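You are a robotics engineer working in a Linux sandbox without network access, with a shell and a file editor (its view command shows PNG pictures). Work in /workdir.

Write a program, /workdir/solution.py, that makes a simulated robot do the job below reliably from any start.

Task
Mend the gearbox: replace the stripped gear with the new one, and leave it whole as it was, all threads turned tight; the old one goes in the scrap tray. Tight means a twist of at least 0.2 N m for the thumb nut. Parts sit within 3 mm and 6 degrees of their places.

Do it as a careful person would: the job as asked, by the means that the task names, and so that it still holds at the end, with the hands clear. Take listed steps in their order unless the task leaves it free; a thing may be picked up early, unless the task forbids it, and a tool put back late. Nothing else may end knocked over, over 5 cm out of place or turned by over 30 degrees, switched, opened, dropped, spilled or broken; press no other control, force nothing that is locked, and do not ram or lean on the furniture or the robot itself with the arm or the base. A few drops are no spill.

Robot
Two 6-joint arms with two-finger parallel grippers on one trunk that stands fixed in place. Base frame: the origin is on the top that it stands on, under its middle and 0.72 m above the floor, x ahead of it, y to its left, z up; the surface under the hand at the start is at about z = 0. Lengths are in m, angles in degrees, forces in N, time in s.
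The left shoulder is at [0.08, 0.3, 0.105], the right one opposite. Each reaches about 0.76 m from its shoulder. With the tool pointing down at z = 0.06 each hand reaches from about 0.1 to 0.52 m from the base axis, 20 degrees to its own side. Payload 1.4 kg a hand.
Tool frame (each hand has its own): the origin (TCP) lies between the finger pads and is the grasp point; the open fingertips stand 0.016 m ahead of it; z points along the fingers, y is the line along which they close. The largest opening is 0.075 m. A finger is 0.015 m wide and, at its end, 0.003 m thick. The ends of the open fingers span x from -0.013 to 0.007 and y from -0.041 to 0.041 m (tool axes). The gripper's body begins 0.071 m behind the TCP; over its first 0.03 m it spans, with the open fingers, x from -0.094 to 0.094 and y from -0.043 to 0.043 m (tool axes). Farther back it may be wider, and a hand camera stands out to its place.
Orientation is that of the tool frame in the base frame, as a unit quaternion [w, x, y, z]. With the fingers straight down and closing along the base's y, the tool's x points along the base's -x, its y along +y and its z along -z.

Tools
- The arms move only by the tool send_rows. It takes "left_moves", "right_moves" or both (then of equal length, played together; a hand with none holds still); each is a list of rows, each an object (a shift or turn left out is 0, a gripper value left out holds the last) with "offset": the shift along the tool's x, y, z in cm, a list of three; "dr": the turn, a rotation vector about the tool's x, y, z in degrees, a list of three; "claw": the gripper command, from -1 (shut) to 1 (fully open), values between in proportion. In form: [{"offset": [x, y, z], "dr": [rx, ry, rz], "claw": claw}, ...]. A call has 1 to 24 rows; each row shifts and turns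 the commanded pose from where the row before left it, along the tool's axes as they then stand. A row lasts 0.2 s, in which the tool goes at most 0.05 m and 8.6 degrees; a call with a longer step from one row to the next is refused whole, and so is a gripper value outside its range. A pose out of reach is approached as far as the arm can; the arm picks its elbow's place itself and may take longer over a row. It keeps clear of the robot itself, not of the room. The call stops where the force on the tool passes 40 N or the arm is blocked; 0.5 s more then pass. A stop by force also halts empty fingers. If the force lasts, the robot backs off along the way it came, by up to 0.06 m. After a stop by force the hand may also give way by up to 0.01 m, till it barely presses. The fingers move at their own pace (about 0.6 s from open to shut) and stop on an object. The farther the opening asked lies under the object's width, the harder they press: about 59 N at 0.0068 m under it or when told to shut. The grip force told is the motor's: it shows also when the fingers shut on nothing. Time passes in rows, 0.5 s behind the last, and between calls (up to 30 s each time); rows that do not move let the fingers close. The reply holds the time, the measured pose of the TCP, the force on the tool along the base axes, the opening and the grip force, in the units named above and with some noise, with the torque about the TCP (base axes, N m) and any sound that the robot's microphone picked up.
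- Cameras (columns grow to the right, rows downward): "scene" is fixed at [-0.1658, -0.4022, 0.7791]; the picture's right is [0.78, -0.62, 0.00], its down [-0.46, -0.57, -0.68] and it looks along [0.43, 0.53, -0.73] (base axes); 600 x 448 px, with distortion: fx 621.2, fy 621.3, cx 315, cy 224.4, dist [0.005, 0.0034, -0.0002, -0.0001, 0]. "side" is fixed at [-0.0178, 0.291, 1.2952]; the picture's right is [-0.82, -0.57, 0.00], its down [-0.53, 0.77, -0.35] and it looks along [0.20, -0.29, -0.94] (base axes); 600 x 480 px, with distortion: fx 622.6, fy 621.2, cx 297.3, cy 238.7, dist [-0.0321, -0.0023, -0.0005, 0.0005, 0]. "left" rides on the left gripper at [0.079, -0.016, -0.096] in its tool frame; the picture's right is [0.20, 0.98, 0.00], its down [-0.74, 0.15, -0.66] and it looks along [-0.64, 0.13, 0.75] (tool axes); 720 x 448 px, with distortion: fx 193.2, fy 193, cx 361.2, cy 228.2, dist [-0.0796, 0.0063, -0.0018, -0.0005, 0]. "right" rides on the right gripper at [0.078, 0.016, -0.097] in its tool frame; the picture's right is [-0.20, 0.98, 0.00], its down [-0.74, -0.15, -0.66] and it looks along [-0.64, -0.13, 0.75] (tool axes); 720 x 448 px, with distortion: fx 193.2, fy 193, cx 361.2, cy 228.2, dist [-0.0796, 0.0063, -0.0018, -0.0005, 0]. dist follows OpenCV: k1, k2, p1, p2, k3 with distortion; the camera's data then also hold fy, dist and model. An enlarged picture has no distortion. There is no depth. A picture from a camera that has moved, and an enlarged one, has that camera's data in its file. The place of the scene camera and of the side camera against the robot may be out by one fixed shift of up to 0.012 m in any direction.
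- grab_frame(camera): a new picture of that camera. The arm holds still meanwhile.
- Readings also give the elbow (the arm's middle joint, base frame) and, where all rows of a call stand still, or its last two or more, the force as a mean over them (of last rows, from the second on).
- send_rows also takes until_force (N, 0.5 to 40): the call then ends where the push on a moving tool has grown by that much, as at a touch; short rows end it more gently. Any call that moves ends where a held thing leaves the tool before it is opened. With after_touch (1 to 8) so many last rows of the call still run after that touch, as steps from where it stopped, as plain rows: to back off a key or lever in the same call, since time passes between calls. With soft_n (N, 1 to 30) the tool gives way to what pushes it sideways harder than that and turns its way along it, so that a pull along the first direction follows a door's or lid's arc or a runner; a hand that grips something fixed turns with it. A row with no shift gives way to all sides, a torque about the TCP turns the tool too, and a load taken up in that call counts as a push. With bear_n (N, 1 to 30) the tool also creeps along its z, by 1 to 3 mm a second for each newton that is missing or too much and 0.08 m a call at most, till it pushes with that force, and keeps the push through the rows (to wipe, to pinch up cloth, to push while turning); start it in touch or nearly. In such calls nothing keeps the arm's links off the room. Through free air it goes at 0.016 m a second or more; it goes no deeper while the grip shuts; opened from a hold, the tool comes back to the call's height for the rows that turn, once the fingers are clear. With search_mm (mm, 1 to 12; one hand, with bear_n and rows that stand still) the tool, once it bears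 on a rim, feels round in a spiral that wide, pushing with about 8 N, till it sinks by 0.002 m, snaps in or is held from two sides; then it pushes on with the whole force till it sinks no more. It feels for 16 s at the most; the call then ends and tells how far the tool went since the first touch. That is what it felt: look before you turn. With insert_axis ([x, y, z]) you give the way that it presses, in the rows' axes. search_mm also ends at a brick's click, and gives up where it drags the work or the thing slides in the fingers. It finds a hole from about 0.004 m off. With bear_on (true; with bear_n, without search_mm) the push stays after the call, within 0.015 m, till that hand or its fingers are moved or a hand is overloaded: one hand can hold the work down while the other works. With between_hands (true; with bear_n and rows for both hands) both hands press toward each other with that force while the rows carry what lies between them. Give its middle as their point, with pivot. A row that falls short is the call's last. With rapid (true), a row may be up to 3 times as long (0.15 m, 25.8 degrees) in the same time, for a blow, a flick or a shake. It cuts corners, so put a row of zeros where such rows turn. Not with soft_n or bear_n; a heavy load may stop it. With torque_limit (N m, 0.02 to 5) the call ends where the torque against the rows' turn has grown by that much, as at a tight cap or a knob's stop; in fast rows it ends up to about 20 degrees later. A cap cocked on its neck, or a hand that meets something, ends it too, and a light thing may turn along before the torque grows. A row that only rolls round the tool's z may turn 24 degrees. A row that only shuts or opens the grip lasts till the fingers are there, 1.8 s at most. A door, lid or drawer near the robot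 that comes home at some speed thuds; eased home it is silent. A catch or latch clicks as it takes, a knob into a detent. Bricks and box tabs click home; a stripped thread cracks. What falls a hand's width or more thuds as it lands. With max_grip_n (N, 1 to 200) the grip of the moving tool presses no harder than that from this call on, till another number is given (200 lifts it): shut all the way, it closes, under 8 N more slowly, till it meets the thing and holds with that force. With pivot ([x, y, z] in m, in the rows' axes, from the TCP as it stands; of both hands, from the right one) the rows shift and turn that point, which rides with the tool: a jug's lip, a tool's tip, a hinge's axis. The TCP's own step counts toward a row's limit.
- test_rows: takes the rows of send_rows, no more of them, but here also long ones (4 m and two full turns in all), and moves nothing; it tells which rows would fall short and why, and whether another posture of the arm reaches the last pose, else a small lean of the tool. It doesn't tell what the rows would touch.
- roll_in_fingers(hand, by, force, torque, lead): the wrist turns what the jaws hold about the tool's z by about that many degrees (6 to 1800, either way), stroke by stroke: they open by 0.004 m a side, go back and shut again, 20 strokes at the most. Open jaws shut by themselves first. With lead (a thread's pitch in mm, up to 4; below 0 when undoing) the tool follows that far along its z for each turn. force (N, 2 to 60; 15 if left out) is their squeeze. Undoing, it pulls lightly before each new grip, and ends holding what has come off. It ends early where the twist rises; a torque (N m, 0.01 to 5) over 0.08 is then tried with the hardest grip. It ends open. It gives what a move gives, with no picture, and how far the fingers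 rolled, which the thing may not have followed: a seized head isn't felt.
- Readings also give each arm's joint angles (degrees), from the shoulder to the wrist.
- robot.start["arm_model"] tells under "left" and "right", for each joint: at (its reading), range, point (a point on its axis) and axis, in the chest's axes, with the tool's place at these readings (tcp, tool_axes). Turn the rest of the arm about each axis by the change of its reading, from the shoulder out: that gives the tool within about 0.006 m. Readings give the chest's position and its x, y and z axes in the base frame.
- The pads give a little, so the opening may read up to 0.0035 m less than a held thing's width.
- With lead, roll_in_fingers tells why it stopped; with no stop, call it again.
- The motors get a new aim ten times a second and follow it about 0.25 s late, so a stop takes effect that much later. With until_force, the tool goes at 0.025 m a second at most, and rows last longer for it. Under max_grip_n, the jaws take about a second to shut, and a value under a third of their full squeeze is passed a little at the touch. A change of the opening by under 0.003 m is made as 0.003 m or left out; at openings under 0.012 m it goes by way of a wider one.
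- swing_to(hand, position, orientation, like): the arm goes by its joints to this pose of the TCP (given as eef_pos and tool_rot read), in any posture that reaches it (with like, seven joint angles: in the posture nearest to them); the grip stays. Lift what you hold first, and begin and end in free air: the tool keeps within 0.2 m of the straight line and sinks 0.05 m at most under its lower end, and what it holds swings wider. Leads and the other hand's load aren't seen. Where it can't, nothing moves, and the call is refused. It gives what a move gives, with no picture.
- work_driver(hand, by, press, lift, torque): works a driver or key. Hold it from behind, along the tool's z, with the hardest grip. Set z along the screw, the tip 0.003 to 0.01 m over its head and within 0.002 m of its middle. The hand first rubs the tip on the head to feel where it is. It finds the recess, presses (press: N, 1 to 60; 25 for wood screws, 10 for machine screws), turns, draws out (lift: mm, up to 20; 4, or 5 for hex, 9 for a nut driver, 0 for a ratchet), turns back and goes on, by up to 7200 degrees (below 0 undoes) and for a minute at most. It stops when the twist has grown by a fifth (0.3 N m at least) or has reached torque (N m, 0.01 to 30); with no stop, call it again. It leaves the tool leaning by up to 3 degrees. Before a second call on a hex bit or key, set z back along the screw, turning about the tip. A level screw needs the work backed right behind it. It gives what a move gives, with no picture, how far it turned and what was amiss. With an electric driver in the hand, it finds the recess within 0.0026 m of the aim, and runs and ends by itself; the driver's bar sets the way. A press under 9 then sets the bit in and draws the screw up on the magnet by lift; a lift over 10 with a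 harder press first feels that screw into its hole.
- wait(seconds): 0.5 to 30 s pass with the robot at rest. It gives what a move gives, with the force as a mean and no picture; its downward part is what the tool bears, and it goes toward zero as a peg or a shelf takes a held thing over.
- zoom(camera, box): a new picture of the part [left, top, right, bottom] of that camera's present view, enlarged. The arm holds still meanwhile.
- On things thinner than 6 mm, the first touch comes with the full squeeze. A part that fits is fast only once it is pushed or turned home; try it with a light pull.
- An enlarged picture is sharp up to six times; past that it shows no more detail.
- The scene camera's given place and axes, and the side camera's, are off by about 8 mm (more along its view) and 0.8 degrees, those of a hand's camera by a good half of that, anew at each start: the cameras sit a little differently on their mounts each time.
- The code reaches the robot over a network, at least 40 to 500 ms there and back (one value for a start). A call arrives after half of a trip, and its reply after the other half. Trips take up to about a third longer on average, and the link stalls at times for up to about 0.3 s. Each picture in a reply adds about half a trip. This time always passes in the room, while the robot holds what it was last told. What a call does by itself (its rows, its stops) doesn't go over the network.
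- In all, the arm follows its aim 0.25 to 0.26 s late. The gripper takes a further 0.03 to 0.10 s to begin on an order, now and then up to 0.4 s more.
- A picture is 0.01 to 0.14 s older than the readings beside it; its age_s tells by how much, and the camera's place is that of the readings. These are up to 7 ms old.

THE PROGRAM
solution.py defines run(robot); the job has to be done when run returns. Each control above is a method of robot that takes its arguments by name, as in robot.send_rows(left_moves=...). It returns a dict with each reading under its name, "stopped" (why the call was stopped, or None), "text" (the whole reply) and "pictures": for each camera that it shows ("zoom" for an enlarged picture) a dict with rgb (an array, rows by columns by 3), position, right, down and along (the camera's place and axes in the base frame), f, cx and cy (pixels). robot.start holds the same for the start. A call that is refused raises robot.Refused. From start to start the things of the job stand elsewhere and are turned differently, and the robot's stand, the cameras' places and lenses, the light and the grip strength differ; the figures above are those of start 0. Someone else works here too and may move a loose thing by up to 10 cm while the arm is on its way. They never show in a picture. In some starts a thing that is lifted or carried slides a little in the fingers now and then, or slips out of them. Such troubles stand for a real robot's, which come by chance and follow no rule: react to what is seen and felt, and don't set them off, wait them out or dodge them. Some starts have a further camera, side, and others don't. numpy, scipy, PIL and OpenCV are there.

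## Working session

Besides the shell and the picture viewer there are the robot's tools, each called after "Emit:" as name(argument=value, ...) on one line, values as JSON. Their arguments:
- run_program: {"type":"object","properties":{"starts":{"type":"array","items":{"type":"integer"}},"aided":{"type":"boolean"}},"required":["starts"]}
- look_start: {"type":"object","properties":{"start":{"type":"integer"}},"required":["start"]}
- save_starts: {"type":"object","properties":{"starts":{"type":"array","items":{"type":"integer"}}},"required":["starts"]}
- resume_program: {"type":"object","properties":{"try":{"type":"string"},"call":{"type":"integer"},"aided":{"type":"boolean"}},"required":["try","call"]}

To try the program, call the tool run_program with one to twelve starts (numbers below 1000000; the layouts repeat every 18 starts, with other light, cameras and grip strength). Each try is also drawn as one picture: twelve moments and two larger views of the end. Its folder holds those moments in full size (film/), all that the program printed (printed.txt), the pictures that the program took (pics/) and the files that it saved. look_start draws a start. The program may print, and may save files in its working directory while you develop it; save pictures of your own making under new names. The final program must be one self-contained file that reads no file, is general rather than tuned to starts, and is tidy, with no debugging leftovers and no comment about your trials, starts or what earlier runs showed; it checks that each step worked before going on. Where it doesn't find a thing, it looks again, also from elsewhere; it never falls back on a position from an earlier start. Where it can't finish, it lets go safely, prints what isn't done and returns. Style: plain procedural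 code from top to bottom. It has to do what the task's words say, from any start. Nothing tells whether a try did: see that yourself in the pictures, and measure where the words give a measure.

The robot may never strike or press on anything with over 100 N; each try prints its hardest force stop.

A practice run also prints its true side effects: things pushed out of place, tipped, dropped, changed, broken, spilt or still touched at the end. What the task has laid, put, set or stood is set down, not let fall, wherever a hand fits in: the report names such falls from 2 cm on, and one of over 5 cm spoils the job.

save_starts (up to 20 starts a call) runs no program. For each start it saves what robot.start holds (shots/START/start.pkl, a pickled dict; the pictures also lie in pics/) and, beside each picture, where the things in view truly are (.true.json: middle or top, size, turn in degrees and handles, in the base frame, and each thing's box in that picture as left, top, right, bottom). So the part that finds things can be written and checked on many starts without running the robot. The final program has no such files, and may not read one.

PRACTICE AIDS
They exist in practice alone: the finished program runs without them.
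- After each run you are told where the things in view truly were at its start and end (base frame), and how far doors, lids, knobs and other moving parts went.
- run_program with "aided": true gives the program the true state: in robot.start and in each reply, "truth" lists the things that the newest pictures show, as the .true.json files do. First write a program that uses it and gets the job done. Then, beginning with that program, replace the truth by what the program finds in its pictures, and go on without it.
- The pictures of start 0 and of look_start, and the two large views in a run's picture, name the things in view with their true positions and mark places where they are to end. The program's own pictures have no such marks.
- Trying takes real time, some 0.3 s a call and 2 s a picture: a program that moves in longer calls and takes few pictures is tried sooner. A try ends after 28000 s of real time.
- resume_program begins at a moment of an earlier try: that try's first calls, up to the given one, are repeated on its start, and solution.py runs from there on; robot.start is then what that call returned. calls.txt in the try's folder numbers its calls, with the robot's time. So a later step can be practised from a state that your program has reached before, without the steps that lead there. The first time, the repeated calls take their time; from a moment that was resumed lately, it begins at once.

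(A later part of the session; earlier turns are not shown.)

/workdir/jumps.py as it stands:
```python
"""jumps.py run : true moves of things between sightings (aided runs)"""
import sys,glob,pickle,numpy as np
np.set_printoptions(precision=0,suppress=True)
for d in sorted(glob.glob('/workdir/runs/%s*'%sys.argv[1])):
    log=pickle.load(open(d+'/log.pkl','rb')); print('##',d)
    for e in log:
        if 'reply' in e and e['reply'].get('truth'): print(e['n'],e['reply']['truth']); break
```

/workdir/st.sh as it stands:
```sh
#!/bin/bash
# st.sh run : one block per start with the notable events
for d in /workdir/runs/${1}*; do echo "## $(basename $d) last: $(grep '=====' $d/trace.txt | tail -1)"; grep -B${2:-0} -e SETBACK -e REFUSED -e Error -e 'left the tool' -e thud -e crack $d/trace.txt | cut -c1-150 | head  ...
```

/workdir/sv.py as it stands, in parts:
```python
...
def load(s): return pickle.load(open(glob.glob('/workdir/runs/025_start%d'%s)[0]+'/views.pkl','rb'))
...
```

Emit:
run_program(starts=[72,73,74,77,78,79,80,81,82,83,84,85], aided=true)

```text
start 72: the program ran to its end; ended at 1694 s after 1024 calls; force stops 0; side effects: winch motor is still touched; picture: runs/032_start72/film.png
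truly, at the start (base frame, m): gearbox base middle [0.399, -0.011, 0.038], turned -88.0 degrees; output gear middle [0.401, -0.071, 0.054], turned -88.0 degrees; spacer middle [0.398, 0.014, 0.019], turned -88.0 degrees; gear middle [0.239, -0.177, 0.016], turned -100.0 degrees; blue gear middle [0.398, 0.014, 0.04], turned -88.0 degrees; pillar middle [0.395, 0.101, 0.035], turned -88.0 degrees; pillar middle [0.402, -0.123, 0.035], turned -88.0 degrees; gearbox cover middle [0.399, -0.011, 0.063], turned -88.0 degrees; shaft collar middle [0.401, -0.071, 0.068], turned -88.0 degrees; thumb nut middle [0.395, 0.101, 0.07], turned -88.0 degrees; thumb nut middle [0.402, -0.123, 0.07], turned -88.0 degrees; winch motor middle [0.396, 0.056, 0.082], turned -88.0 degrees; spool middle [0.401, -0.071, 0.088], turned -88.0 degrees; stripped gear middle [0.399, -0.029, 0.03], turned -88.0 degrees; scrap tray top [0.239, 0.153, 0.004], turned 137.0 degrees; scrap tray middle [0.239, 0.153, 0.015], turned 137.0 degrees
truly, at the end (base frame, m): gearbox base middle [0.369, 0.025, 0.05], turned -89.0 degrees; output gear middle [0.378, -0.035, 0.064], turned -84.0 degrees; gear middle [0.365, 0.007, 0.043], turned 135.0 degrees; blue gear middle [0.37, 0.05, 0.051], turned -87.0 degrees; pillar middle [0.366, 0.137, 0.048], turned -89.0 degrees; pillar middle [0.369, -0.087, 0.048], turned -89.0 degrees; gearbox cover middle [0.381, 0.025, 0.072], turned -89.0 degrees; thumb nut middle [0.383, 0.137, 0.078], turned 48.0 degrees; thumb nut middle [0.386, -0.086, 0.078], turned 108.0 degrees; winch motor middle [0.137, 0.392, 0.147], turned -38.0 degrees; spool middle [0.284, -0.072, 0.013], turned 22.0 degrees; stripped gear middle [0.236, 0.149, 0.02], turned 69.0 degrees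; scrap tray top [0.235, 0.156, 0.004], turned 138.0 degrees; scrap tray middle [0.235, 0.156, 0.015], turned 138.0 degrees; leaflet middle [0.587, -0.15, 0.133], turned -95.0 degrees
Stopped: the gearbox is not to be found. Not done: motor to the box, spool to the box.
While letting go: something is under the motor

start 73: the program ran to its end; ended at 1986 s after 1370 calls; force stops 0; side effects: none; picture: runs/032_start73/film.png
truly, at the start (base frame, m): gearbox base middle [0.235, 0.218, 0.038], turned -129.0 degrees; output gear middle [0.197, 0.171, 0.054], turned -129.0 degrees; spacer middle [0.25, 0.238, 0.019], turned -129.0 degrees; gear middle [0.325, -0.007, 0.016], turned -3.0 degrees; blue gear middle [0.25, 0.238, 0.04], turned -129.0 degrees; pillar middle [0.305, 0.306, 0.035], turned -129.0 degrees; pillar middle [0.165, 0.131, 0.035], turned -129.0 degrees; gearbox cover middle [0.235, 0.218, 0.063], turned -129.0 degrees; shaft collar middle [0.197, 0.171, 0.068], turned -129.0 degrees; thumb nut middle [0.305, 0.306, 0.07], turned -129.0 degrees; thumb nut middle [0.165, 0.131, 0.07], turned -129.0 degrees; winch motor middle [0.277, 0.271, 0.082], turned -129.0 degrees; spool middle [0.197, 0.171, 0.088], turned -129.0 degrees; stripped gear middle [0.224, 0.204, 0.03], turned -129.0 degrees; scrap tray top [0.274, 0.51, 0.004], turned -87.0 degrees; leaflet middle [0.52, 0.267, 0.133], turned -84.0 degrees
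truly, at the end (base frame, m): gearbox base middle [0.372, 0.238, 0.038], turned -22.0 degrees; output gear middle [0.428, 0.216, 0.054], turned -22.0 degrees; spacer middle [0.349, 0.248, 0.019], turned -22.0 degrees; gear middle [0.389, 0.232, 0.03], turned -21.0 degrees; blue gear middle [0.349, 0.248, 0.04], turned -22.0 degrees; pillar middle [0.268, 0.28, 0.035], turned -24.0 degrees; pillar middle [0.475, 0.197, 0.035], turned -20.0 degrees; gearbox cover middle [0.372, 0.239, 0.063], turned -22.0 degrees; shaft collar middle [0.481, 0.257, 0.005], turned -83.0 degrees; thumb nut middle [0.268, 0.281, 0.07], turned 22.0 degrees; thumb nut middle [0.098, 0.094, 0.007], turned -103.0 degrees; winch motor middle [0.123, 0.471, 0.048], turned 1.0 degrees; spool middle [0.136, 0.051, 0.013], turned -120.0 degrees; stripped gear middle [0.274, 0.506, 0.02], turned 97.0 degrees; scrap tray top [0.274, 0.51, 0.004], turned -87.0 degrees; scrap tray middle [0.274, 0.51, 0.015], turned -87.0 degrees
Stopped: the nut by the motor is not tight. Not done: nut by the motor to the box, nut by the spool to the box, collar to the box, motor to the box, spool to the box.

start 74: the program did not end by itself; ended at 74 s after 46 calls; force stops 0; side effects: none; picture: runs/032_start74/film.png
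truly, at the start (base frame, m): gearbox base middle [0.183, 0.05, 0.038], turned -92.0 degrees; output gear middle [0.181, -0.01, 0.054], turned -92.0 degrees; gear middle [0.385, -0.149, 0.016], turned -153.0 degrees; blue gear middle [0.184, 0.075, 0.04], turned -92.0 degrees; gearbox cover middle [0.183, 0.05, 0.063], turned -92.0 degrees; thumb nut middle [0.188, 0.162, 0.07], turned -92.0 degrees; thumb nut middle [0.179, -0.062, 0.07], turned -92.0 degrees; winch motor middle [0.186, 0.117, 0.082], turned -92.0 degrees; spool middle [0.181, -0.01, 0.088], turned -92.0 degrees; stripped gear middle [0.182, 0.033, 0.03], turned -92.0 degrees; scrap tray top [0.379, 0.045, 0.004], turned -138.0 degrees; scrap tray middle [0.379, 0.045, 0.015], turned -138.0 degrees; leaflet middle [0.6, -0.103, 0.133], turned -95.0 degrees
truly, at the end (base frame, m): gearbox base middle [0.183, 0.05, 0.038], turned -92.0 degrees; output gear middle [0.181, -0.01, 0.054], turned -92.0 degrees; gear middle [0.385, -0.149, 0.016], turned -153.0 degrees; blue gear middle [0.184, 0.075, 0.04], turned -92.0 degrees; pillar middle [0.188, 0.162, 0.035], turned -92.0 degrees; pillar middle [0.179, -0.061, 0.035], turned -92.0 degrees; gearbox cover middle [0.183, 0.05, 0.063], turned -92.0 degrees; thumb nut middle [0.188, 0.162, 0.07], turned -92.0 degrees; thumb nut middle [0.179, -0.062, 0.07], turned -92.0 degrees; winch motor middle [0.186, 0.117, 0.082], turned -92.0 degrees; spool middle [0.181, -0.01, 0.088], turned -92.0 degrees; stripped gear middle [0.182, 0.033, 0.03], turned -92.0 degrees; scrap tray top [0.379, 0.045, 0.004], turned -138.0 degrees; scrap tray middle [0.379, 0.045, 0.015], turned -138.0 degrees

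start 77: the program ran to its end; ended at 1804 s after 1134 calls; force stops 0; side effects: none; picture: runs/032_start77/film.png
truly, at the start (base frame, m): gearbox base middle [0.211, 0.024, 0.038], turned -143.0 degrees; output gear middle [0.162, -0.012, 0.054], turned -143.0 degrees; gear middle [0.255, -0.28, 0.016], turned -46.0 degrees; blue gear middle [0.23, 0.038, 0.04], turned -143.0 degrees; pillar middle [0.3, 0.091, 0.035], turned -143.0 degrees; pillar middle [0.121, -0.043, 0.035], turned -143.0 degrees; gearbox cover middle [0.211, 0.024, 0.063], turned -143.0 degrees; thumb nut middle [0.3, 0.091, 0.07], turned -143.0 degrees; thumb nut middle [0.121, -0.043, 0.07], turned -143.0 degrees; winch motor middle [0.264, 0.064, 0.082], turned -143.0 degrees; spool middle [0.162, -0.012, 0.088], turned -143.0 degrees; stripped gear middle [0.196, 0.013, 0.03], turned -143.0 degrees; scrap tray top [0.274, 0.31, 0.004], turned -87.0 degrees; scrap tray middle [0.274, 0.31, 0.015], turned -87.0 degrees; leaflet middle [0.467, 0.009, 0.133], turned -86.0 degrees
truly, at the end (base frame, m): gearbox base middle [0.208, 0.023, 0.038], turned -145.0 degrees; output gear middle [0.159, -0.011, 0.054], turned -139.0 degrees; gear middle [0.193, 0.013, 0.03], turned 168.0 degrees; blue gear middle [0.228, 0.038, 0.04], turned -145.0 degrees; pillar middle [0.116, -0.041, 0.035], turned -145.0 degrees; gearbox cover middle [0.207, 0.024, 0.063], turned -145.0 degrees; thumb nut middle [0.299, 0.088, 0.07], turned -21.0 degrees; thumb nut middle [0.116, -0.041, 0.07], turned 106.0 degrees; winch motor middle [0.262, 0.062, 0.082], turned -145.0 degrees; spool middle [0.159, -0.011, 0.088], turned -139.0 degrees; stripped gear middle [0.276, 0.311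, 0.02], turned 121.0 degrees; scrap tray top [0.274, 0.31, 0.004], turned -87.0 degrees; scrap tray middle [0.274, 0.31, 0.015], turned -87.0 degrees
The gearbox is mended, and the stripped gear lies in the scrap tray.

start 78: the program ran to its end; ended at 2193 s after 1098 calls; force stops 0; side effects: none; picture: runs/032_start78/film.png
truly, at the start (base frame, m): gearbox base middle [0.203, -0.041, 0.038], turned -80.0 degrees; output gear middle [0.213, -0.1, 0.054], turned -80.0 degrees; gear middle [0.258, -0.254, 0.016], turned -114.0 degrees; blue gear middle [0.198, -0.017, 0.04], turned -80.0 degrees; pillar middle [0.183, 0.07, 0.035], turned -80.0 degrees; gearbox cover middle [0.203, -0.041, 0.063], turned -80.0 degrees; thumb nut middle [0.183, 0.07, 0.07], turned -80.0 degrees; thumb nut middle [0.222, -0.151, 0.07], turned -80.0 degrees; winch motor middle [0.191, 0.025, 0.082], turned -80.0 degrees; spool middle [0.213, -0.1, 0.088], turned -80.0 degrees; stripped gear middle [0.206, -0.058, 0.03], turned -80.0 degrees; scrap tray top [0.324, 0.26, 0.004], turned -87.0 degrees; scrap tray middle [0.324, 0.26, 0.015], turned -87.0 degrees; leaflet middle [0.547, 0.022, 0.133], turned -89.0 degrees
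truly, at the end (base frame, m): gearbox base middle [0.155, 0.038, 0.038], turned -70.0 degrees; output gear middle [0.176, -0.019, 0.054], turned -70.0 degrees; gear middle [0.161, 0.021, 0.03], turned 175.0 degrees; blue gear middle [0.146, 0.061, 0.04], turned -82.0 degrees; pillar middle [0.116, 0.143, 0.035], turned -70.0 degrees; pillar middle [0.194, -0.067, 0.035], turned -70.0 degrees; gearbox cover middle [0.155, 0.037, 0.063], turned -70.0 degrees; shaft collar middle [0.175, -0.019, 0.068], turned -74.0 degrees; thumb nut middle [0.116, 0.143, 0.07], turned -87.0 degrees; thumb nut middle [0.193, -0.067, 0.07], turned -25.0 degrees; winch motor middle [0.137, 0.24, 0.019], turned 32.0 degrees; spool middle [0.105, -0.105, 0.013], turned -69.0 degrees; stripped gear middle [0.323, 0.262, 0.02], turned 116.0 degrees; scrap tray top [0.324, 0.26, 0.004], turned -87.0 degrees; scrap tray middle [0.324, 0.26, 0.015], turned -87.0 degrees
Stopped: the motor is not to be found standing. Not done: motor to the box, spool to the box.

start 79: the program ran to its end; ended at 681 s after 459 calls; force stops 0; side effects: scrap tray was pushed out of place; picture: runs/032_start79/film.png
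truly, at the start (base frame, m): gearbox base middle [0.235, 0.003, 0.038], turned -119.0 degrees; output gear middle [0.205, -0.05, 0.054], turned -119.0 degrees; gear middle [0.239, -0.266, 0.016], turned -180.0 degrees; blue gear middle [0.247, 0.024, 0.04], turned -119.0 degrees; pillar middle [0.289, 0.101, 0.035], turned -119.0 degrees; pillar middle [0.18, -0.095, 0.035], turned -119.0 degrees; gearbox cover middle [0.235, 0.003, 0.063], turned -119.0 degrees; shaft collar middle [0.205, -0.05, 0.068], turned -119.0 degrees; thumb nut middle [0.289, 0.101, 0.07], turned -119.0 degrees; thumb nut middle [0.18, -0.095, 0.07], turned -119.0 degrees; winch motor middle [0.267, 0.061, 0.082], turned -119.0 degrees; spool middle [0.205, -0.05, 0.088], turned -119.0 degrees; stripped gear middle [0.226, -0.013, 0.03], turned -119.0 degrees; scrap tray top [0.324, 0.26, 0.004], turned -87.0 degrees; scrap tray middle [0.324, 0.26, 0.015], turned -87.0 degrees; leaflet middle [0.554, -0.106, 0.133], turned -81.0 degrees
truly, at the end (base frame, m): gearbox base middle [0.258, 0.253, 0.038], turned -85.0 degrees; output gear middle [0.263, 0.193, 0.054], turned -85.0 degrees; gear middle [0.239, -0.266, 0.016], turned -180.0 degrees; blue gear middle [0.256, 0.278, 0.04], turned -87.0 degrees; spacer middle [0.426, 0.275, 0.009], turned 3.0 degrees; pillar middle [0.249, 0.365, 0.035], turned -85.0 degrees; pillar middle [0.267, 0.142, 0.035], turned -85.0 degrees; gearbox cover middle [0.124, 0.057, 0.007], turned -89.0 degrees; shaft collar middle [0.208, 0.07, 0.005], turned -72.0 degrees; thumb nut middle [0.321, 0.441, 0.007], turned 176.0 degrees; thumb nut middle [0.327, 0.059, 0.007], turned 99.0 degrees; winch motor middle [0.217, 0.424, 0.048], turned 2.0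 degrees; spool middle [0.273, -0.158, 0.013], turned -28.0 degrees; stripped gear middle [0.259, 0.236, 0.03], turned -85.0 degrees; scrap tray top [0.389, 0.33, 0.004], turned -84.0 degrees; scrap tray middle [0.389, 0.33, 0.015], turned -84.0 degrees
Stopped: the spacer is not to be found standing. Not done: spacer to the table, blue gear to the table, stripped gear to the tray, new gear to the box, blue gear to the box, spacer to the box, cover to the box, nut by the motor to the box, nut by the spool to the box, collar to the box, motor to the box, spool to the box.

start 80: the program ran to its end; ended at 225 s after 159 calls; force stops 0; side effects: none; picture: runs/032_start80/film.png
truly, at the start (base frame, m): gearbox base middle [0.362, 0.04, 0.038], turned -134.0 degrees; output gear middle [0.32, -0.003, 0.054], turned -134.0 degrees; spacer middle [0.379, 0.057, 0.019], turned -134.0 degrees; gear middle [0.188, -0.177, 0.016], turned -138.0 degrees; blue gear middle [0.379, 0.057, 0.04], turned -134.0 degrees; pillar middle [0.44, 0.12, 0.035], turned -134.0 degrees; pillar middle [0.284, -0.041, 0.035], turned -134.0 degrees; gearbox cover middle [0.362, 0.04, 0.063], turned -134.0 degrees; shaft collar middle [0.32, -0.003, 0.068], turned -134.0 degrees; thumb nut middle [0.44, 0.12, 0.07], turned -134.0 degrees; thumb nut middle [0.284, -0.041, 0.07], turned -134.0 degrees; winch motor middle [0.409, 0.088, 0.082], turned -134.0 degrees; spool middle [0.32, -0.003, 0.088], turned -134.0 degrees; stripped gear middle [0.35, 0.027, 0.03], turned -134.0 degrees; scrap tray top [0.249, 0.306, 0.004], turned 4.0 degrees; scrap tray middle [0.249, 0.306, 0.015], turned 4.0 degrees
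truly, at the end (base frame, m): gearbox base middle [0.362, 0.04, 0.038], turned -134.0 degrees; output gear middle [0.32, -0.004, 0.054], turned -134.0 degrees; gear middle [0.188, -0.177, 0.016], turned -138.0 degrees; blue gear middle [0.379, 0.058, 0.04], turned -134.0 degrees; pillar middle [0.44, 0.12, 0.035], turned -134.0 degrees; pillar middle [0.284, -0.041, 0.035], turned -134.0 degrees; gearbox cover middle [0.362, 0.04, 0.063], turned -134.0 degrees; shaft collar middle [0.32, -0.004, 0.068], turned -134.0 degrees; thumb nut middle [0.44, 0.12, 0.07], turned -134.0 degrees; thumb nut middle [0.284, -0.041, 0.07], turned -134.0 degrees; winch motor middle [0.355, 0.166, 0.019], turned -36.0 degrees; spool middle [0.213, -0.085, 0.013], turned -50.0 degrees; stripped gear middle [0.35, 0.027, 0.03], turned -134.0 degrees; scrap tray top [0.249, 0.306, 0.004], turned 4.0 degrees; scrap tray middle [0.249, 0.306, 0.015], turned 4.0 degrees
Stopped: the motor is not to be found standing. Not done: motor to the table, collar to the table, nut by the motor to the table, nut by the spool to the table, cover to the table, spacer to the table, blue gear to the table, stripped gear to the tray, new gear to the box, blue gear to the box, spacer to the box, cover to the box, nut by the motor to the box, nut by the spool to the box, collar to the box, motor to the box, spool to the box.

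start 81: the program ran to its end; ended at 1784 s after 1034 calls; force stops 0; side effects: none; picture: runs/032_start81/film.png
truly, at the start (base frame, m): gearbox base middle [0.256, -0.044, 0.038], turned -118.0 degrees; output gear middle [0.228, -0.097, 0.054], turned -118.0 degrees; gear middle [0.427, -0.307, 0.016], turned -48.0 degrees; blue gear middle [0.268, -0.022, 0.04], turned -118.0 degrees; pillar middle [0.309, 0.055, 0.035], turned -118.0 degrees; pillar middle [0.204, -0.143, 0.035], turned -118.0 degrees; gearbox cover middle [0.256, -0.044, 0.063], turned -118.0 degrees; thumb nut middle [0.309, 0.055, 0.07], turned -118.0 degrees; thumb nut middle [0.204, -0.143, 0.07], turned -118.0 degrees; winch motor middle [0.288, 0.015, 0.082], turned -118.0 degrees; spool middle [0.228, -0.097, 0.088], turned -118.0 degrees; stripped gear middle [0.248, -0.06, 0.03], turned -118.0 degrees; scrap tray top [0.324, 0.26, 0.004], turned -87.0 degrees; scrap tray middle [0.324, 0.26, 0.015], turned -87.0 degrees; leaflet middle [0.538, 0.025, 0.133], turned -93.0 degrees
truly, at the end (base frame, m): gearbox base middle [0.257, -0.043, 0.038], turned -118.0 degrees; output gear middle [0.229, -0.097, 0.054], turned -116.0 degrees; gear middle [0.248, -0.059, 0.03], turned -155.0 degrees; blue gear middle [0.268, -0.021, 0.04], turned -117.0 degrees; pillar middle [0.308, 0.056, 0.035], turned -117.0 degrees; pillar middle [0.205, -0.142, 0.035], turned -118.0 degrees; gearbox cover middle [0.256, -0.043, 0.063], turned -117.0 degrees; thumb nut middle [0.308, 0.056, 0.07], turned -69.0 degrees; thumb nut middle [0.205, -0.143, 0.07], turned -74.0 degrees; winch motor middle [0.287, 0.016, 0.082], turned -117.0 degrees; spool middle [0.229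, -0.097, 0.088], turned -116.0 degrees; stripped gear middle [0.324, 0.262, 0.02], turned 117.0 degrees; scrap tray top [0.324, 0.26, 0.004], turned -87.0 degrees; scrap tray middle [0.324, 0.26, 0.015], turned -87.0 degrees
The gearbox is mended, and the stripped gear lies in the scrap tray.

start 82: the program ran to its end; ended at 436 s after 259 calls; force stops 0; side effects: none; picture: runs/032_start82/film.png
truly, at the start (base frame, m): gearbox base middle [0.2, -0.009, 0.038], turned -109.0 degrees; output gear middle [0.18, -0.066, 0.054], turned -109.0 degrees; gear middle [0.284, -0.214, 0.016], turned 152.0 degrees; blue gear middle [0.208, 0.014, 0.04], turned -109.0 degrees; pillar middle [0.163, -0.115, 0.035], turned -109.0 degrees; gearbox cover middle [0.2, -0.009, 0.063], turned -109.0 degrees; thumb nut middle [0.237, 0.096, 0.07], turned -109.0 degrees; thumb nut middle [0.163, -0.115, 0.07], turned -109.0 degrees; winch motor middle [0.222, 0.054, 0.082], turned -109.0 degrees; spool middle [0.18, -0.066, 0.088], turned -109.0 degrees; stripped gear middle [0.194, -0.026, 0.03], turned -109.0 degrees; scrap tray top [0.324, 0.26, 0.004], turned -87.0 degrees; leaflet middle [0.53, -0.197, 0.133], turned -109.0 degrees; scrap tray middle [0.324, 0.26, 0.015], turned -87.0 degrees
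truly, at the end (base frame, m): gearbox base middle [0.203, -0.009, 0.038], turned -110.0 degrees; output gear middle [0.182, -0.066, 0.054], turned -110.0 degrees; gear middle [0.284, -0.214, 0.016], turned 152.0 degrees; blue gear middle [0.211, 0.014, 0.04], turned -110.0 degrees; pillar middle [0.242, 0.096, 0.035], turned -110.0 degrees; gearbox cover middle [0.203, -0.009, 0.063], turned -110.0 degrees; shaft collar middle [0.082, -0.052, 0.005], turned -31.0 degrees; thumb nut middle [0.251, 0.124, 0.011], turned -95.0 degrees; thumb nut middle [0.164, -0.114, 0.07], turned -110.0 degrees; winch motor middle [0.374, 0.091, 0.048], turned 2.0 degrees; spool middle [0.285, -0.102, 0.013], turned 29.0 degrees; stripped gear middle [0.197, -0.026, 0.03], turned -110.0 degrees; scrap tray top [0.324, 0.26, 0.004], turned -87.0 degrees; scrap tray middle [0.324, 0.26, 0.015], turned -87.0 degrees; leaflet middle [0.53, -0.197, 0.133], turned -109.0 degrees
Stopped: the nut by the motor is not to be found standing. Not done: nut by the motor to the table, nut by the spool to the table, cover to the table, spacer to the table, blue gear to the table, stripped gear to the tray, new gear to the box, blue gear to the box, spacer to the box, cover to the box, nut by the motor to the box, nut by the spool to the box, collar to the box, motor to the box, spool to the box.

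start 83: the program ran to its end; ended at 1626 s after 1068 calls; force stops 0; side effects: none; picture: runs/032_start83/film.png
truly, at the start (base frame, m): gearbox base middle [0.324, 0.014, 0.038], turned -109.0 degrees; output gear middle [0.304, -0.043, 0.054], turned -109.0 degrees; spacer middle [0.332, 0.037, 0.019], turned -109.0 degrees; gear middle [0.347, -0.265, 0.016], turned 147.0 degrees; blue gear middle [0.332, 0.037, 0.04], turned -109.0 degrees; pillar middle [0.36, 0.12, 0.035], turned -109.0 degrees; pillar middle [0.288, -0.092, 0.035], turned -109.0 degrees; gearbox cover middle [0.324, 0.014, 0.063], turned -109.0 degrees; thumb nut middle [0.36, 0.12, 0.07], turned -109.0 degrees; thumb nut middle [0.288, -0.092, 0.07], turned -109.0 degrees; winch motor middle [0.345, 0.077, 0.082], turned -109.0 degrees; spool middle [0.304, -0.043, 0.088], turned -109.0 degrees; stripped gear middle [0.318, -0.003, 0.03], turned -109.0 degrees; scrap tray top [0.324, 0.26, 0.004], turned -87.0 degrees; scrap tray middle [0.324, 0.26, 0.015], turned -87.0 degrees; leaflet middle [0.552, -0.003, 0.133], turned -82.0 degrees
truly, at the end (base frame, m): gearbox base middle [0.325, 0.015, 0.038], turned -107.0 degrees; output gear middle [0.308, -0.043, 0.054], turned -102.0 degrees; spacer middle [0.332, 0.039, 0.019], turned -96.0 degrees; gear middle [0.32, -0.002, 0.03], turned 24.0 degrees; blue gear middle [0.332, 0.039, 0.04], turned -96.0 degrees; pillar middle [0.293, -0.092, 0.035], turned -107.0 degrees; gearbox cover middle [0.325, 0.015, 0.063], turned -107.0 degrees; thumb nut middle [0.358, 0.122, 0.07], turned 166.0 degrees; thumb nut middle [0.293, -0.092, 0.07], turned 146.0 degrees; winch motor middle [0.345, 0.079, 0.082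], turned 165.0 degrees; spool middle [0.308, -0.043, 0.088], turned -102.0 degrees; stripped gear middle [0.325, 0.263, 0.02], turned 91.0 degrees; scrap tray top [0.324, 0.26, 0.004], turned -87.0 degrees; scrap tray middle [0.324, 0.26, 0.015], turned -87.0 degrees
The gearbox is mended, and the stripped gear lies in the scrap tray.

start 84: the program ran to its end; ended at 1723 s after 974 calls; force stops 0; side effects: none; picture: runs/032_start84/film.png
truly, at the start (base frame, m): gearbox base middle [0.332, -0.098, 0.038], turned -85.0 degrees; output gear middle [0.337, -0.158, 0.054], turned -85.0 degrees; gear middle [0.159, -0.222, 0.016], turned -127.0 degrees; blue gear middle [0.33, -0.073, 0.04], turned -85.0 degrees; pillar middle [0.323, 0.014, 0.035], turned -85.0 degrees; pillar middle [0.342, -0.209, 0.035], turned -85.0 degrees; gearbox cover middle [0.332, -0.098, 0.063], turned -85.0 degrees; thumb nut middle [0.323, 0.014, 0.07], turned -85.0 degrees; thumb nut middle [0.342, -0.209, 0.07], turned -85.0 degrees; winch motor middle [0.327, -0.031, 0.082], turned -85.0 degrees; spool middle [0.337, -0.158, 0.088], turned -85.0 degrees; stripped gear middle [0.334, -0.115, 0.03], turned -85.0 degrees; scrap tray top [0.274, 0.21, 0.004], turned -87.0 degrees; scrap tray middle [0.274, 0.21, 0.015], turned -87.0 degrees; leaflet middle [0.535, -0.012, 0.133], turned -97.0 degrees
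truly, at the end (base frame, m): gearbox base middle [0.351, -0.137, 0.038], turned -74.0 degrees; output gear middle [0.368, -0.195, 0.054], turned -66.0 degrees; spacer middle [0.344, -0.114, 0.019], turned -70.0 degrees; gear middle [0.356, -0.155, 0.03], turned 172.0 degrees; blue gear middle [0.344, -0.114, 0.04], turned -52.0 degrees; spacer middle [0.356, -0.154, 0.05], turned -81.0 degrees; pillar middle [0.319, -0.03, 0.035], turned -74.0 degrees; pillar middle [0.382, -0.245, 0.035], turned -74.0 degrees; gearbox cover middle [0.351, -0.138, 0.063], turned -74.0 degrees; shaft collar middle [0.368, -0.196, 0.068], turned -74.0 degrees; thumb nut middle [0.32, -0.03, 0.07], turned 95.0 degrees; thumb nut middle [0.382, -0.245, 0.07], turned -137.0 degrees; winch motor middle [0.332, -0.074, 0.082], turned -72.0 degrees; spool middle [0.368, -0.195, 0.088], turned -66.0 degrees; stripped gear middle [0.294, 0.197, 0.02], turned 1.0 degrees; scrap tray top [0.274, 0.21, 0.004], turned -87.0 degrees
The gearbox is mended, and the stripped gear lies in the scrap tray.

start 85: the program ran to its end; ended at 1547 s after 1036 calls; force stops 0; side effects: none; picture: runs/032_start85/film.png
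truly, at the start (base frame, m): gearbox base middle [0.266, 0.033, 0.038], turned -121.0 degrees; output gear middle [0.234, -0.019, 0.054], turned -121.0 degrees; gear middle [0.22, -0.217, 0.016], turned 25.0 degrees; blue gear middle [0.279, 0.054, 0.04], turned -121.0 degrees; pillar middle [0.324, 0.128, 0.035], turned -121.0 degrees; pillar middle [0.207, -0.063, 0.035], turned -121.0 degrees; gearbox cover middle [0.266, 0.033, 0.063], turned -121.0 degrees; thumb nut middle [0.324, 0.128, 0.07], turned -121.0 degrees; thumb nut middle [0.207, -0.063, 0.07], turned -121.0 degrees; winch motor middle [0.301, 0.09, 0.082], turned -121.0 degrees; spool middle [0.234, -0.019, 0.088], turned -121.0 degrees; stripped gear middle [0.256, 0.018, 0.03], turned -121.0 degrees; scrap tray top [0.274, 0.31, 0.004], turned -87.0 degrees; scrap tray middle [0.274, 0.31, 0.015], turned -87.0 degrees; leaflet middle [0.498, -0.153, 0.133], turned -91.0 degrees
truly, at the end (base frame, m): gearbox base middle [0.269, 0.032, 0.038], turned -123.0 degrees; output gear middle [0.236, -0.019, 0.054], turned -122.0 degrees; gear middle [0.259, 0.016, 0.03], turned -101.0 degrees; blue gear middle [0.282, 0.052, 0.04], turned -113.0 degrees; pillar middle [0.33, 0.125, 0.035], turned -123.0 degrees; pillar middle [0.207, -0.062, 0.035], turned -123.0 degrees; gearbox cover middle [0.269, 0.031, 0.063], turned -123.0 degrees; thumb nut middle [0.33, 0.125, 0.07], turned -90.0 degrees; thumb nut middle [0.207, -0.062, 0.07], turned 114.0 degrees; winch motor middle [0.306, 0.087, 0.082], turned -124.0 degrees; spool middle [0.236, -0.019, 0.088], turned -122.0 degrees; stripped gear middle [0.273, 0.312, 0.02], turned 125.0 degrees; scrap tray top [0.274, 0.31, 0.004], turned -87.0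 degrees; scrap tray middle [0.274, 0.31, 0.015], turned -87.0 degrees; leaflet middle [0.498, -0.153, 0.133], turned -91.0 degrees
The gearbox is mended, and the stripped gear lies in the scrap tray.
```

```bash
cd /workdir; ./st.sh 032 0 12; python3 jumps.py 032_start80 | cut -c1-1200
```

```text
## 032_start72 last: [929 1461s] ===== motor box
[987 1581s] SETBACK the gearbox is not where it was
--
[991 1595s] send_rows  heard: thud
## 032_start73 last: [500 809s] ===== nut by the motor box
[514 825s] send_rows stopped in row 5 (left hand): the held thing left the tool; the commanded pose is now the measured one stopped in row 5 (left han
[514 825s] SETBACK the nut by the motor has left the fingers
--
[552 877s] SETBACK the fingers have not closed on the nut by the motor
--
[600 937s] SETBACK the gearbox is not where it was
--
[710 1098s] SETBACK the nut by the motor is not tight
--
[816 1242s] SETBACK the nut by the motor is not tight
--
[926 1393s] SETBACK the nut by the motor is not tight
## 032_start74 last: 
## 032_start77 last: [1087 1726s] ===== spool box
## 032_start78 last: [877 1733s] ===== motor box
[371 784s] send_rows stopped in row 12 (left hand): the held thing left the tool; the commanded pose is now the measured one stopped in row 12 (left h
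[371 784s] SETBACK the blue gear has left the fingers
--
[511 1036s] SETBACK the right hand does not get to the cover
--
[562 1124s] SETBACK the left hand does not get to the nut by the motor
--
[1001 2038s] SETBACK the motor does not go on
--
[1012 2057s] SETBACK the motor is not where it was
## 032_start79 last: [334 557s] ===== spacer table
[98 156s] SETBACK the gearbox is not where it was
--
[349 578s] SETBACK something is under the spacer
--
[356 585s] SETBACK something is under the spacer
--
[363 592s] SETBACK something is under the spacer
--
[374 602s] SETBACK the spacer is not where it was
## 032_start80 last: [67 112s] ===== motor table
[84 143s] send_rows stopped in row 14 (left hand): the held thing left the tool; the commanded pose is now the measured one heard: thud|stopped in row
[84 143s] SETBACK the motor has left the fingers
## 032_start81 last: [988 1708s] ===== spool box
[749 1311s] SETBACK the right hand does not get to the nut by the spool
--
[765 1330s] send_rows stopped in row 4 (right hand): the held thing left the tool; the commanded pose is now the measured one stopped in row 4 (right 
[765 1330s] SETBACK the nut by the spool has left the fingers
## 032_start82 last: [118 190s] ===== nut by the motor table
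[204 359s] send_rows stopped in row 16 (left hand): the held thing left the tool; the commanded pose is now the measured one stopped in row 16 (left h
[204 359s] SETBACK the nut by the motor has left the fingers
## 032_start83 last: [1021 1564s] ===== spool box
[688 1062s] SETBACK the right hand does not get to the nut by the spool
--
[957 1467s] SETBACK the motor does not go on
## 032_start84 last: [929 1650s] ===== spool box
[71 140s] SETBACK the right hand does not get to the motor
--
[97 185s] SETBACK the gearbox is not where it was
## 032_start85 last: [991 1483s] ===== spool box
[724 1104s] SETBACK the right hand does not get to the nut by the spool
## /workdir/runs/032_start80
1 [{'name': 'gearbox base', 'centre': [0.362, 0.04, 0.038], 'size': [0.26, 0.08, 0.076], 'yaw': -134.0, 'tilt': 0, 'foot_top_z': [0.0, 0.076]}, {'name': 'output gear', 'centre': [0.32, -0.003, 0.054], 'size': [0.064, 0.064, 0.08], 'yaw': -134.0, 'tilt': 0, 'foot_top_z': [0.014, 0.094]}, {'name': 'spacer', 'centre': [0.379, 0.057, 0.019], 'size': [0.016, 0.016, 0.01], 'yaw': -134.0, 'tilt': 0, 'foot_top_z': [0.014, 0.024]}, {'name': 'gear', 'centre': [0.188, -0.177, 0.016], 'size': [0.064, 0.064, 0.031], 'yaw': -138.0, 'tilt': 0, 'foot_top_z': [0.0, 0.031]}, {'name': 'blue gear', 'centre': [0.379, 0.057, 0.04], 'size': [0.064, 0.064, 0.031], 'yaw': -134.0, 'tilt': 0, 'foot_top_z': [0.024, 0.055]}, {'name': 'pillar', 'centre': [0.44, 0.12, 0.035], 'size': [0.016, 0.016, 0.042], 'yaw': -134.0, 'tilt': 0, 'foot_top_z': [0.014, 0.056]}, {'name': 'pillar', 'centre': [0.284, -0.041, 0.035], 'size': [0.016, 0.016, 0.042], 'yaw': -134.0, 'tilt': 0, 'foot_top_z': [0.014, 0.056]}, {'name': 'gearbox cover', 'centre': [0.362, 0.04, 0.063], 'size': [0.256, 0.048, 0.014], 'yaw': -134.0, 'tilt': 0, 'foot_top_z':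 [0.056, 0.07]}, {'name': 'shaft collar', 'centre': [0.32, -0.003, 0.068], 'size': [0.0
```

```bash
cd /workdir && cat > jumps.py <<'EOF'
"""jumps.py run [names] : true moves of things between sightings (aided runs)"""
import sys,glob,pickle,numpy as np
names=sys.argv[2:] or ['gearbox base','scrap tray','leaflet']
for d in sorted(glob.glob('/workdir/runs/%s*'%sys.argv[1])):
    try: log=pickle.load(open(d+'/log.pkl','rb'))
    except Exception: continue
    print('##',d[-11:]); last={}; 
    for e in log:
        if 'reply' not in e or e['call'] not in ('zoom','grab_frame'): continue
        for t in e['reply'].get('truth') or []:
            if t['name'] not in names: continue
            p=np.array(t.get('centre',t.get('top')))*1000; k=t['name']+('' if 'centre' in t else 'top')
            if k=='scrap traytop': continue
            if k in last:
                n,p0,y0,t0=last[k][:4]
                if np.linalg.norm(p-p0)>7 or abs((t['yaw']-y0+180)%360-180)>4 and k in('gearbox base','leaflet') or abs(t.get('tilt',0)-t0)>3:
                    print('  %s %d->%d: %s %d => %s %d tilt %d'%(k,n,e['n'],p0.round().astype(int),y0,p.round().astype(int),t['yaw'],t.get('tilt',0))); last[k]=[e['n'],p,t['yaw'],t.get('tilt',0)]
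                last[k][0]=e['n']
            else: last[k]=[e['n'],p,t['yaw'],t.get('tilt',0)]
EOF
python3 jumps.py 032 | head -90; ls runs/032_start74; tail -5 runs/032_start74/trace.txt; tail -3 runs/032_start74/calls.txt | cut -c1-300; cat runs/032_start74/printed.txt
```

```text
## 032_start72
  gearbox base 951->976: [399 -11  38] -88 => [402 -15  48] -90 tilt 5
  gearbox base 977->979: [402 -15  48] -90 => [401 -17  55] -90 tilt 8
  gearbox base 979->981: [401 -17  55] -90 => [403 -21  61] -91 tilt 11
  gearbox base 981->983: [403 -21  61] -91 => [404 -28  72] -92 tilt 17
  gearbox base 983->985: [404 -28  72] -92 => [407 -38  84] -95 tilt 22
  gearbox base 985->987: [407 -38  84] -95 => [411 -48  97] -100 tilt 29
  gearbox base 987->992: [411 -48  97] -100 => [369  25  50] -89 tilt 30
## 032_start73
  gearbox base 577->599: [235 218  38] -129 => [372 236  40] -20 tilt 3
## 032_start77
## 032_start78
  gearbox base 903->929: [203 -41  38] -80 => [198 -44  50] -78 tilt 6
  gearbox base 930->932: [198 -44  50] -78 => [193 -49  60] -74 tilt 10
  gearbox base 932->934: [193 -49  60] -74 => [188 -53  68] -72 tilt 14
  gearbox base 934->936: [188 -53  68] -72 => [180 -59  72] -72 tilt 17
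  gearbox base 936->938: [180 -59  72] -72 => [172 -66  82] -74 tilt 17
  gearbox base 938->940: [172 -66  82] -74 => [171 -46  38] -73 tilt 0
  gearbox base 984->1006: [171 -46  38] -73 => [155  38  38] -70 tilt 0
## 032_start79
  gearbox base 79->83: [235   3  38] -119 => [232  -4  58] -119 tilt 9
  gearbox base 83->87: [232  -4  58] -119 => [257 252  38] -85 tilt 0
  scrap tray 83->87: [324 260  15] -87 => [362 338  15] -94 tilt 0
  scrap tray 361->368: [362 338  15] -94 => [379 331  15] -86 tilt 0
  scrap tray 368->374: [379 331  15] -86 => [389 330  15] -84 tilt 0
## 032_start80
## 032_start81
## 032_start82
## 032_start83
## 032_start84
  gearbox base 79->84: [332 -98  38] -85 => [331 -97  59] -84 tilt 10
  gearbox base 84->87: [331 -97  59] -84 => [ 349 -146   38] -70 tilt 0
  gearbox base 874->900: [ 349 -146   38] -70 => [ 352 -142   48] -73 tilt 5
  gearbox base 901->903: [ 352 -142   48] -73 => [ 356 -144   59] -75 tilt 10
  gearbox base 903->905: [ 356 -144   59] -75 => [ 351 -137   38] -74 tilt 0
## 032_start85
calls.txt
film
film.png
p0004.png
p0006.png
p0010.png
p0012.png
p0014.png
p0016.png
p0018.png
p0021.png
p0023.png
p0025.png
p0028.png
p0029.png
p0031.png
p0032.png
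p0034.png
p0035.png
p0039.png
p0040.png
p0042.png
p0043.png
p0045.png
p0046.png
pics
printed.txt
solution.py
trace.txt
[46 73s]   search leaflet p28 0.73 [488. -96.] -98
[46 73s]   search leaflet p34 0.96 [ 492. -100.] -98
[46 73s]   search leaflet p39 0.83 [488. -84.] -98
[46 73s]   search leaflet p45 0.75 [ 484. -104.] -89
[46 73s]   search tray p16 0.71 [368.  48.] 42
44 73.4 s send_rows
45 73.6 s grab_frame
46 74.0 s zoom
```

```bash
cd /workdir && free -m; cat /sys/fs/cgroup/memory.max /sys/fs/cgroup/memory.peak /sys/fs/cgroup/memory.events 2>/dev/null; cat > slips.py <<'EOF'
"""slips.py run : calls around each slip"""
import sys,glob,pickle,numpy as np
for d in sorted(glob.glob('/workdir/runs/%s*'%sys.argv[1])):
    try: log=[e for e in pickle.load(open(d+'/log.pkl','rb')) if 'reply' in e]
    except Exception: continue
    for i,e in enumerate(log):
        if 'left the tool' in str(e['reply'].get('stopped')):
            h='left' if 'left hand' in e['reply']['stopped'] else 'right'; print('##',d[-11:],h)
            for f in log[max(0,i-int(sys.argv[2])):i+1]:
                r=f['reply']
                if 'time' in r and h+'_eef_pos' in r: print('  ',f['n'],'%.1f'%r['time'],f['call'],len(f['args'].get(h+'_moves',[])),(np.array(r[h+'_eef_pos'])*1000).round().astype(int),r[h+'_opening'],r[h+'_gripper_force'],r[h+'_contact_force'],str(r['stopped'])[:20])
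EOF
python3 slips.py 032 9
```

```text
               total        used        free      shared  buff/cache   available
Mem:            3984         369        2825          13        1033        3615
Swap:              0           0           0
## 032_start73 left
   506 816.3 send_rows 1 [243 376  45] 0.0458 0.1 [1.0, -0.2, 0.7] None
   507 817.6 send_rows 3 [243 377  25] 0.0458 0.0 [1.2, 0.0, 1.6] None
   509 818.9 send_rows 1 [243 377  24] 0.0458 0.1 [0.4, 0.1, 1.1] None
   510 820.5 send_rows 1 [243 377  23] 0.027 53.3 [0.8, -0.2, 1.2] None
   511 821.8 send_rows 3 [245 378  46] 0.027 54.0 [-1.1, -0.5, -2.0] None
   513 823.0 swing_to 0 [245 378  46] 0.027 53.6 [-0.5, 0.5, -0.6] None
   514 824.6 send_rows 17 [251 368 116] 0.0 41.4 [-1.8, 0.1, -1.4] stopped in row 5 (le
## 032_start78 left
   363 771.6 send_rows 3 [203 -10  64] 0.0369 0.1 [-0.9, -0.8, 0.6] None
   365 774.0 send_rows 1 [202 -11  62] 0.0369 0.1 [1.4, -1.9, 1.5] None
   366 775.3 send_rows 1 [202 -11  62] 0.0167 49.8 [0.1, 1.1, -0.4] None
   367 777.3 send_rows 5 [201 -11  98] 0.0167 50.4 [1.4, 0.6, -2.7] None
   368 778.7 send_rows 2 [200 -11 112] 0.0167 50.1 [-0.4, 2.0, -2.6] None
   370 780.8 swing_to 0 [201 -11 112] 0.0167 50.3 [-0.1, -0.4, -0.7] None
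   371 784.2 send_rows 18 [293  97 126] 0.0 38.9 [-0.1, 0.9, 0.1] stopped in row 12 (l
## 032_start80 left
   76 131.6 send_rows 1 [402  86 164] 0.0521 0.0 [2.9, -1.7, 1.0] None
   77 133.5 send_rows 6 [403  86 113] 0.0521 0.1 [3.0, -2.4, 0.3] None
   79 135.3 send_rows 1 [402  86 113] 0.033 52.3 [2.5, -1.6, 0.6] None
   80 137.0 send_rows 5 [401  87 146] 0.033 51.9 [-2.9, 3.0, -4.8] None
   81 138.1 send_rows 2 [400  87 159] 0.033 51.7 [-3.0, 2.1, -4.1] None
   83 139.3 swing_to 0 [400  87 159] 0.033 52.2 [-0.4, -0.3, -1.9] None
   84 143.2 send_rows 24 [410 240 175] 0.0 37.8 [-0.6, 0.4, 0.2] stopped in row 14 (l
## 032_start81 right
   756 1320.8 send_rows 4 [ 331 -122   48] 0.0456 0.0 [-1.8, -0.7, 1.2] None
   758 1322.3 send_rows 1 [ 330 -121   44] 0.0456 0.0 [-1.6, -0.3, 0.5] None
   759 1323.8 send_rows 3 [ 332 -119   22] 0.0456 0.0 [1.2, 0.5, 1.6] None
   761 1325.5 send_rows 1 [ 332 -119   21] 0.0269 59.8 [-0.8, -0.2, 0.4] None
   762 1326.9 send_rows 3 [ 331 -119   42] 0.0269 59.8 [-0.7, -1.5, -1.8] None
   764 1328.6 swing_to 0 [ 332 -120   42] 0.0269 60.5 [1.3, 0.5, -0.8] None
   765 1330.1 send_rows 24 [ 330 -120  121] 0.0 44.7 [1.6, 1.0, -0.6] stopped in row 4 (ri
## 032_start82 left
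   196 342.0 send_rows 1 [245 101  92] 0.0377 0.0 [-0.5, 1.9, -1.2] None
   197 343.0 send_rows 1 [245 100  91] 0.0269 51.2 [-1.9, 1.2, -0.5] None
   198 348.5 send_rows 24 [242  96  92] 0.0269 51.4 [1.1, -1.9, 0.3] None
   199 351.9 send_rows 13 [245  96  92] 0.0269 50.8 [3.1, -2.6, 0.3] None
   200 352.8 send_rows 1 [245  96  97] 0.0269 50.9 [-0.8, 0.2, -2.2] None
   201 353.8 send_rows 2 [247  96 110] 0.0269 50.6 [2.2, -1.2, -0.9] None
   203 355.0 swing_to 0 [245  98 111] 0.0269 51.1 [-1.1, 1.9, -3.2] None
   204 358.6 send_rows 24 [239 129 122] 0.0 39.6 [1.7, -0.4, -0.7] stopped in row 16 (l
```

```bash
cd /workdir && for s in 72 73 77 78 79 80 81 82 83 84 85; do echo "# $s"; awk '/===== spool table/,/===== collar table/' runs/032_start$s/trace.txt | grep -e lifted -e heard -e PARK | cut -c1-120; done
```

```text
# 72
[46 71s] PARK spool right 7.469364887058226 [288. -76.] 0.0
[60 112s] send_rows  heard: pop
[60 112s] lifted 27.50000000000001 -1.8300103873470086 [-3.5 -1.3 -1.4] 0.041
[70 124s] PARK motor left 12.333875731038603 [408. 224.] 11.999999999999986
[85 146s] send_rows  heard: pop
[86 148s] lifted 44.000000000000014 9.877177649152177 [-2.9  1.8 -5.1] 0.0333
[87 149s] lifted 9.877177649152177 -2.1882252545396135 [-4.1  2.7 -4.7] 0.0333
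# 73
[46 69s] PARK spool left 4.534352285196745 [132.  44.] 0.0
[57 107s] send_rows  heard: pop
[57 107s] lifted 27.499999999999996 -3.2451573837211365 [ 0.5  0.8 -1.3] 0.0414
[67 118s] PARK motor left 6.4080693231568215 [132. 476.] 0.0
[74 129s] send_rows  heard: pop
[74 129s] lifted 43.999999999999986 8.132450748303405 [-2.   0.  -3.5] 0.0331
[75 130s] lifted 8.132450748303405 -1.409143001599139 [-0.9  0.  -3.4] 0.0331
# 77
[47 71s] PARK spool right 4.126960470368838 [ 204. -124.] 0.0
[56 102s] send_rows  heard: pop
[56 102s] lifted 27.500000000000025 -1.9655234447143455 [ 0.2 -0.9 -0.5] 0.0414
[67 117s] PARK motor left 7.538587768120069 [168. 152.] 0.0
[76 136s] send_rows  heard: pop
[76 136s] lifted 43.999999999999986 9.794449213843857 [-2.9  1.6 -5.5] 0.0331
[77 137s] lifted 9.794449213843857 -1.1640279061152226 [-1.7  2.2 -4.3] 0.0331
# 78
[46 81s] PARK spool right 4.20664390743778 [ 108. -100.] 0.0
[59 127s] send_rows  heard: pop
[59 127s] lifted 27.50000000000001 -1.1035586039414151 [ 1.1  0.  -1.5] 0.0415
[69 140s] PARK motor left 7.990023941506075 [216. 428.] 0.0
[82 169s] send_rows  heard: pop
[82 169s] lifted 43.999999999999986 11.40320368109761 [ 0.2  2.1 -3.3] 0.0332
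[83 170s] lifted 11.40320368109761 -1.0792028158928546 [-0.8  3.4 -3.5] 0.0332
# 79
[46 60s] PARK spool right 4.296243330490387 [ 264. -160.] 0.0
[59 98s] send_rows  heard: pop
[59 98s] lifted 27.50000000000001 0.40240093244721387 [-0.9 -1.1 -2.1] 0.041
[70 110s] PARK motor left 8.084064993774295 [216. 428.] 0.0
[80 130s] send_rows  heard: pop
[81 132s] lifted 44.0 21.786042163052617 [ -1.9   1.7 -12.7] 0.0332
[82 133s] lifted 21.786042163052617 1.6487084406151542 [ -1.8   2.6 -12.7] 0.0332
# 80
[46 68s] PARK spool right 5.112690518571562 [204. -88.] 0.0
[56 100s] send_rows  heard: pop
[56 100s] lifted 27.500000000000025 -6.383294095952189 [-2.5 -1.3 -1.6] 0.0414
[67 112s] PARK motor left 11.247623769893758 [408. 392.] 6.000000000000026
[79 135s] send_rows  heard: pop
[80 137s] lifted 44.0 10.942713115577208 [-2.9  3.  -4.8] 0.033
[81 138s] lifted 10.942713115577208 -1.9318469258577249 [-3.   2.1 -4.1] 0.033
[84 143s] send_rows stopped in row 14 (left hand): the held thing left the tool; the commanded pose is now the measured 
# 81
[46 73s] PARK spool right 4.064774427910562 [ 252. -244.] 0.0
[59 118s] send_rows  heard: pop
[59 118s] lifted 27.50000000000001 -0.8228522631507224 [ 0.7 -0.3 -2.3] 0.041
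[72 139s] PARK motor right 8.652130763852558 [ 252. -376.] 8.537736462515939e-07
[82 163s] send_rows  heard: pop
[82 163s] lifted 44.000000000000064 8.667947709817783 [-1.9 -2.  -4.8] 0.0331
[83 165s] lifted 8.667947709817783 -0.6820476775892675 [-2.6 -4.4 -6.2] 0.0331
# 82
[46 64s] PARK spool right 4.24575312893262 [ 300. -100.] 0.0
[59 103s] send_rows  heard: pop
[59 103s] lifted 27.50000000000001 -2.8926981190566248 [ 0.7 -0.4 -2.1] 0.0411
[71 118s] PARK motor left 7.592399779518203 [384. 104.] 0.0
[82 142s] send_rows  heard: pop
[82 142s] lifted 44.0 9.7529822241674 [-1.5  3.2 -4. ] 0.033
[83 143s] lifted 9.7529822241674 0.265915219787069 [-0.3  0.1 -4. ] 0.033
# 83
[46 64s] PARK spool right 4.626075324918193 [ 192. -136.] 0.0
[56 95s] send_rows  heard: pop
[56 95s] lifted 27.50000000000001 -2.325757678960122 [-1.1 -1.5 -1.3] 0.0409
[66 105s] PARK motor left 11.249928545104794 [216. 428.] 6.000000000000026
[75 122s] send_rows  heard: pop
[76 124s] lifted 44.0 10.957535743081323 [-1.4  1.8 -3.9] 0.0329
[77 125s] lifted 10.957535743081323 -1.879675954490484 [-4.   2.5 -5.6] 0.0329
# 84
[45 76s] PARK spool right 4.390533694136544 [ 264. -280.] 0.0
[56 116s] send_rows  heard: pop
[56 116s] lifted 27.50000000000004 -2.624624061655825 [-1.5  0.8 -1.7] 0.0411
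[67 131s] PARK motor right 9.51160251302198 [ 384. -340.] 6.000000000000086
[71 140s] PARK motor right 10.936881271598066 [ 384. -340.] 6.000000000000026
[80 159s] send_rows  heard: pop
[81 161s] lifted 44.00000000000003 26.005368513080814 [ -3.1  -2.4 -11.6] 0.033
[82 163s] lifted 26.005368513080814 5.594882244054078 [ -3.8  -4.3 -15.1] 0.033
[83 164s] lifted 5.594882244054078 1.0540568540007427 [ -1.9  -2.6 -14.9] 0.033
# 85
[47 66s] PARK spool right 4.59440899425427 [ 132. -112.] 0.0
[56 96s] send_rows  heard: pop
[56 96s] lifted 27.50000000000001 -1.0348638400935473 [-0.6 -1.2 -1.6] 0.0414
[67 110s] PARK motor left 6.484069311771734 [420. 224.] 0.0
[77 131s] send_rows  heard: pop
[77 131s] lifted 44.000000000000014 11.530561213616938 [-3.   3.4 -4.3] 0.033
[78 132s] lifted 11.530561213616938 -1.6228667841056006 [ 0.8  0.  -2.8] 0.033
```

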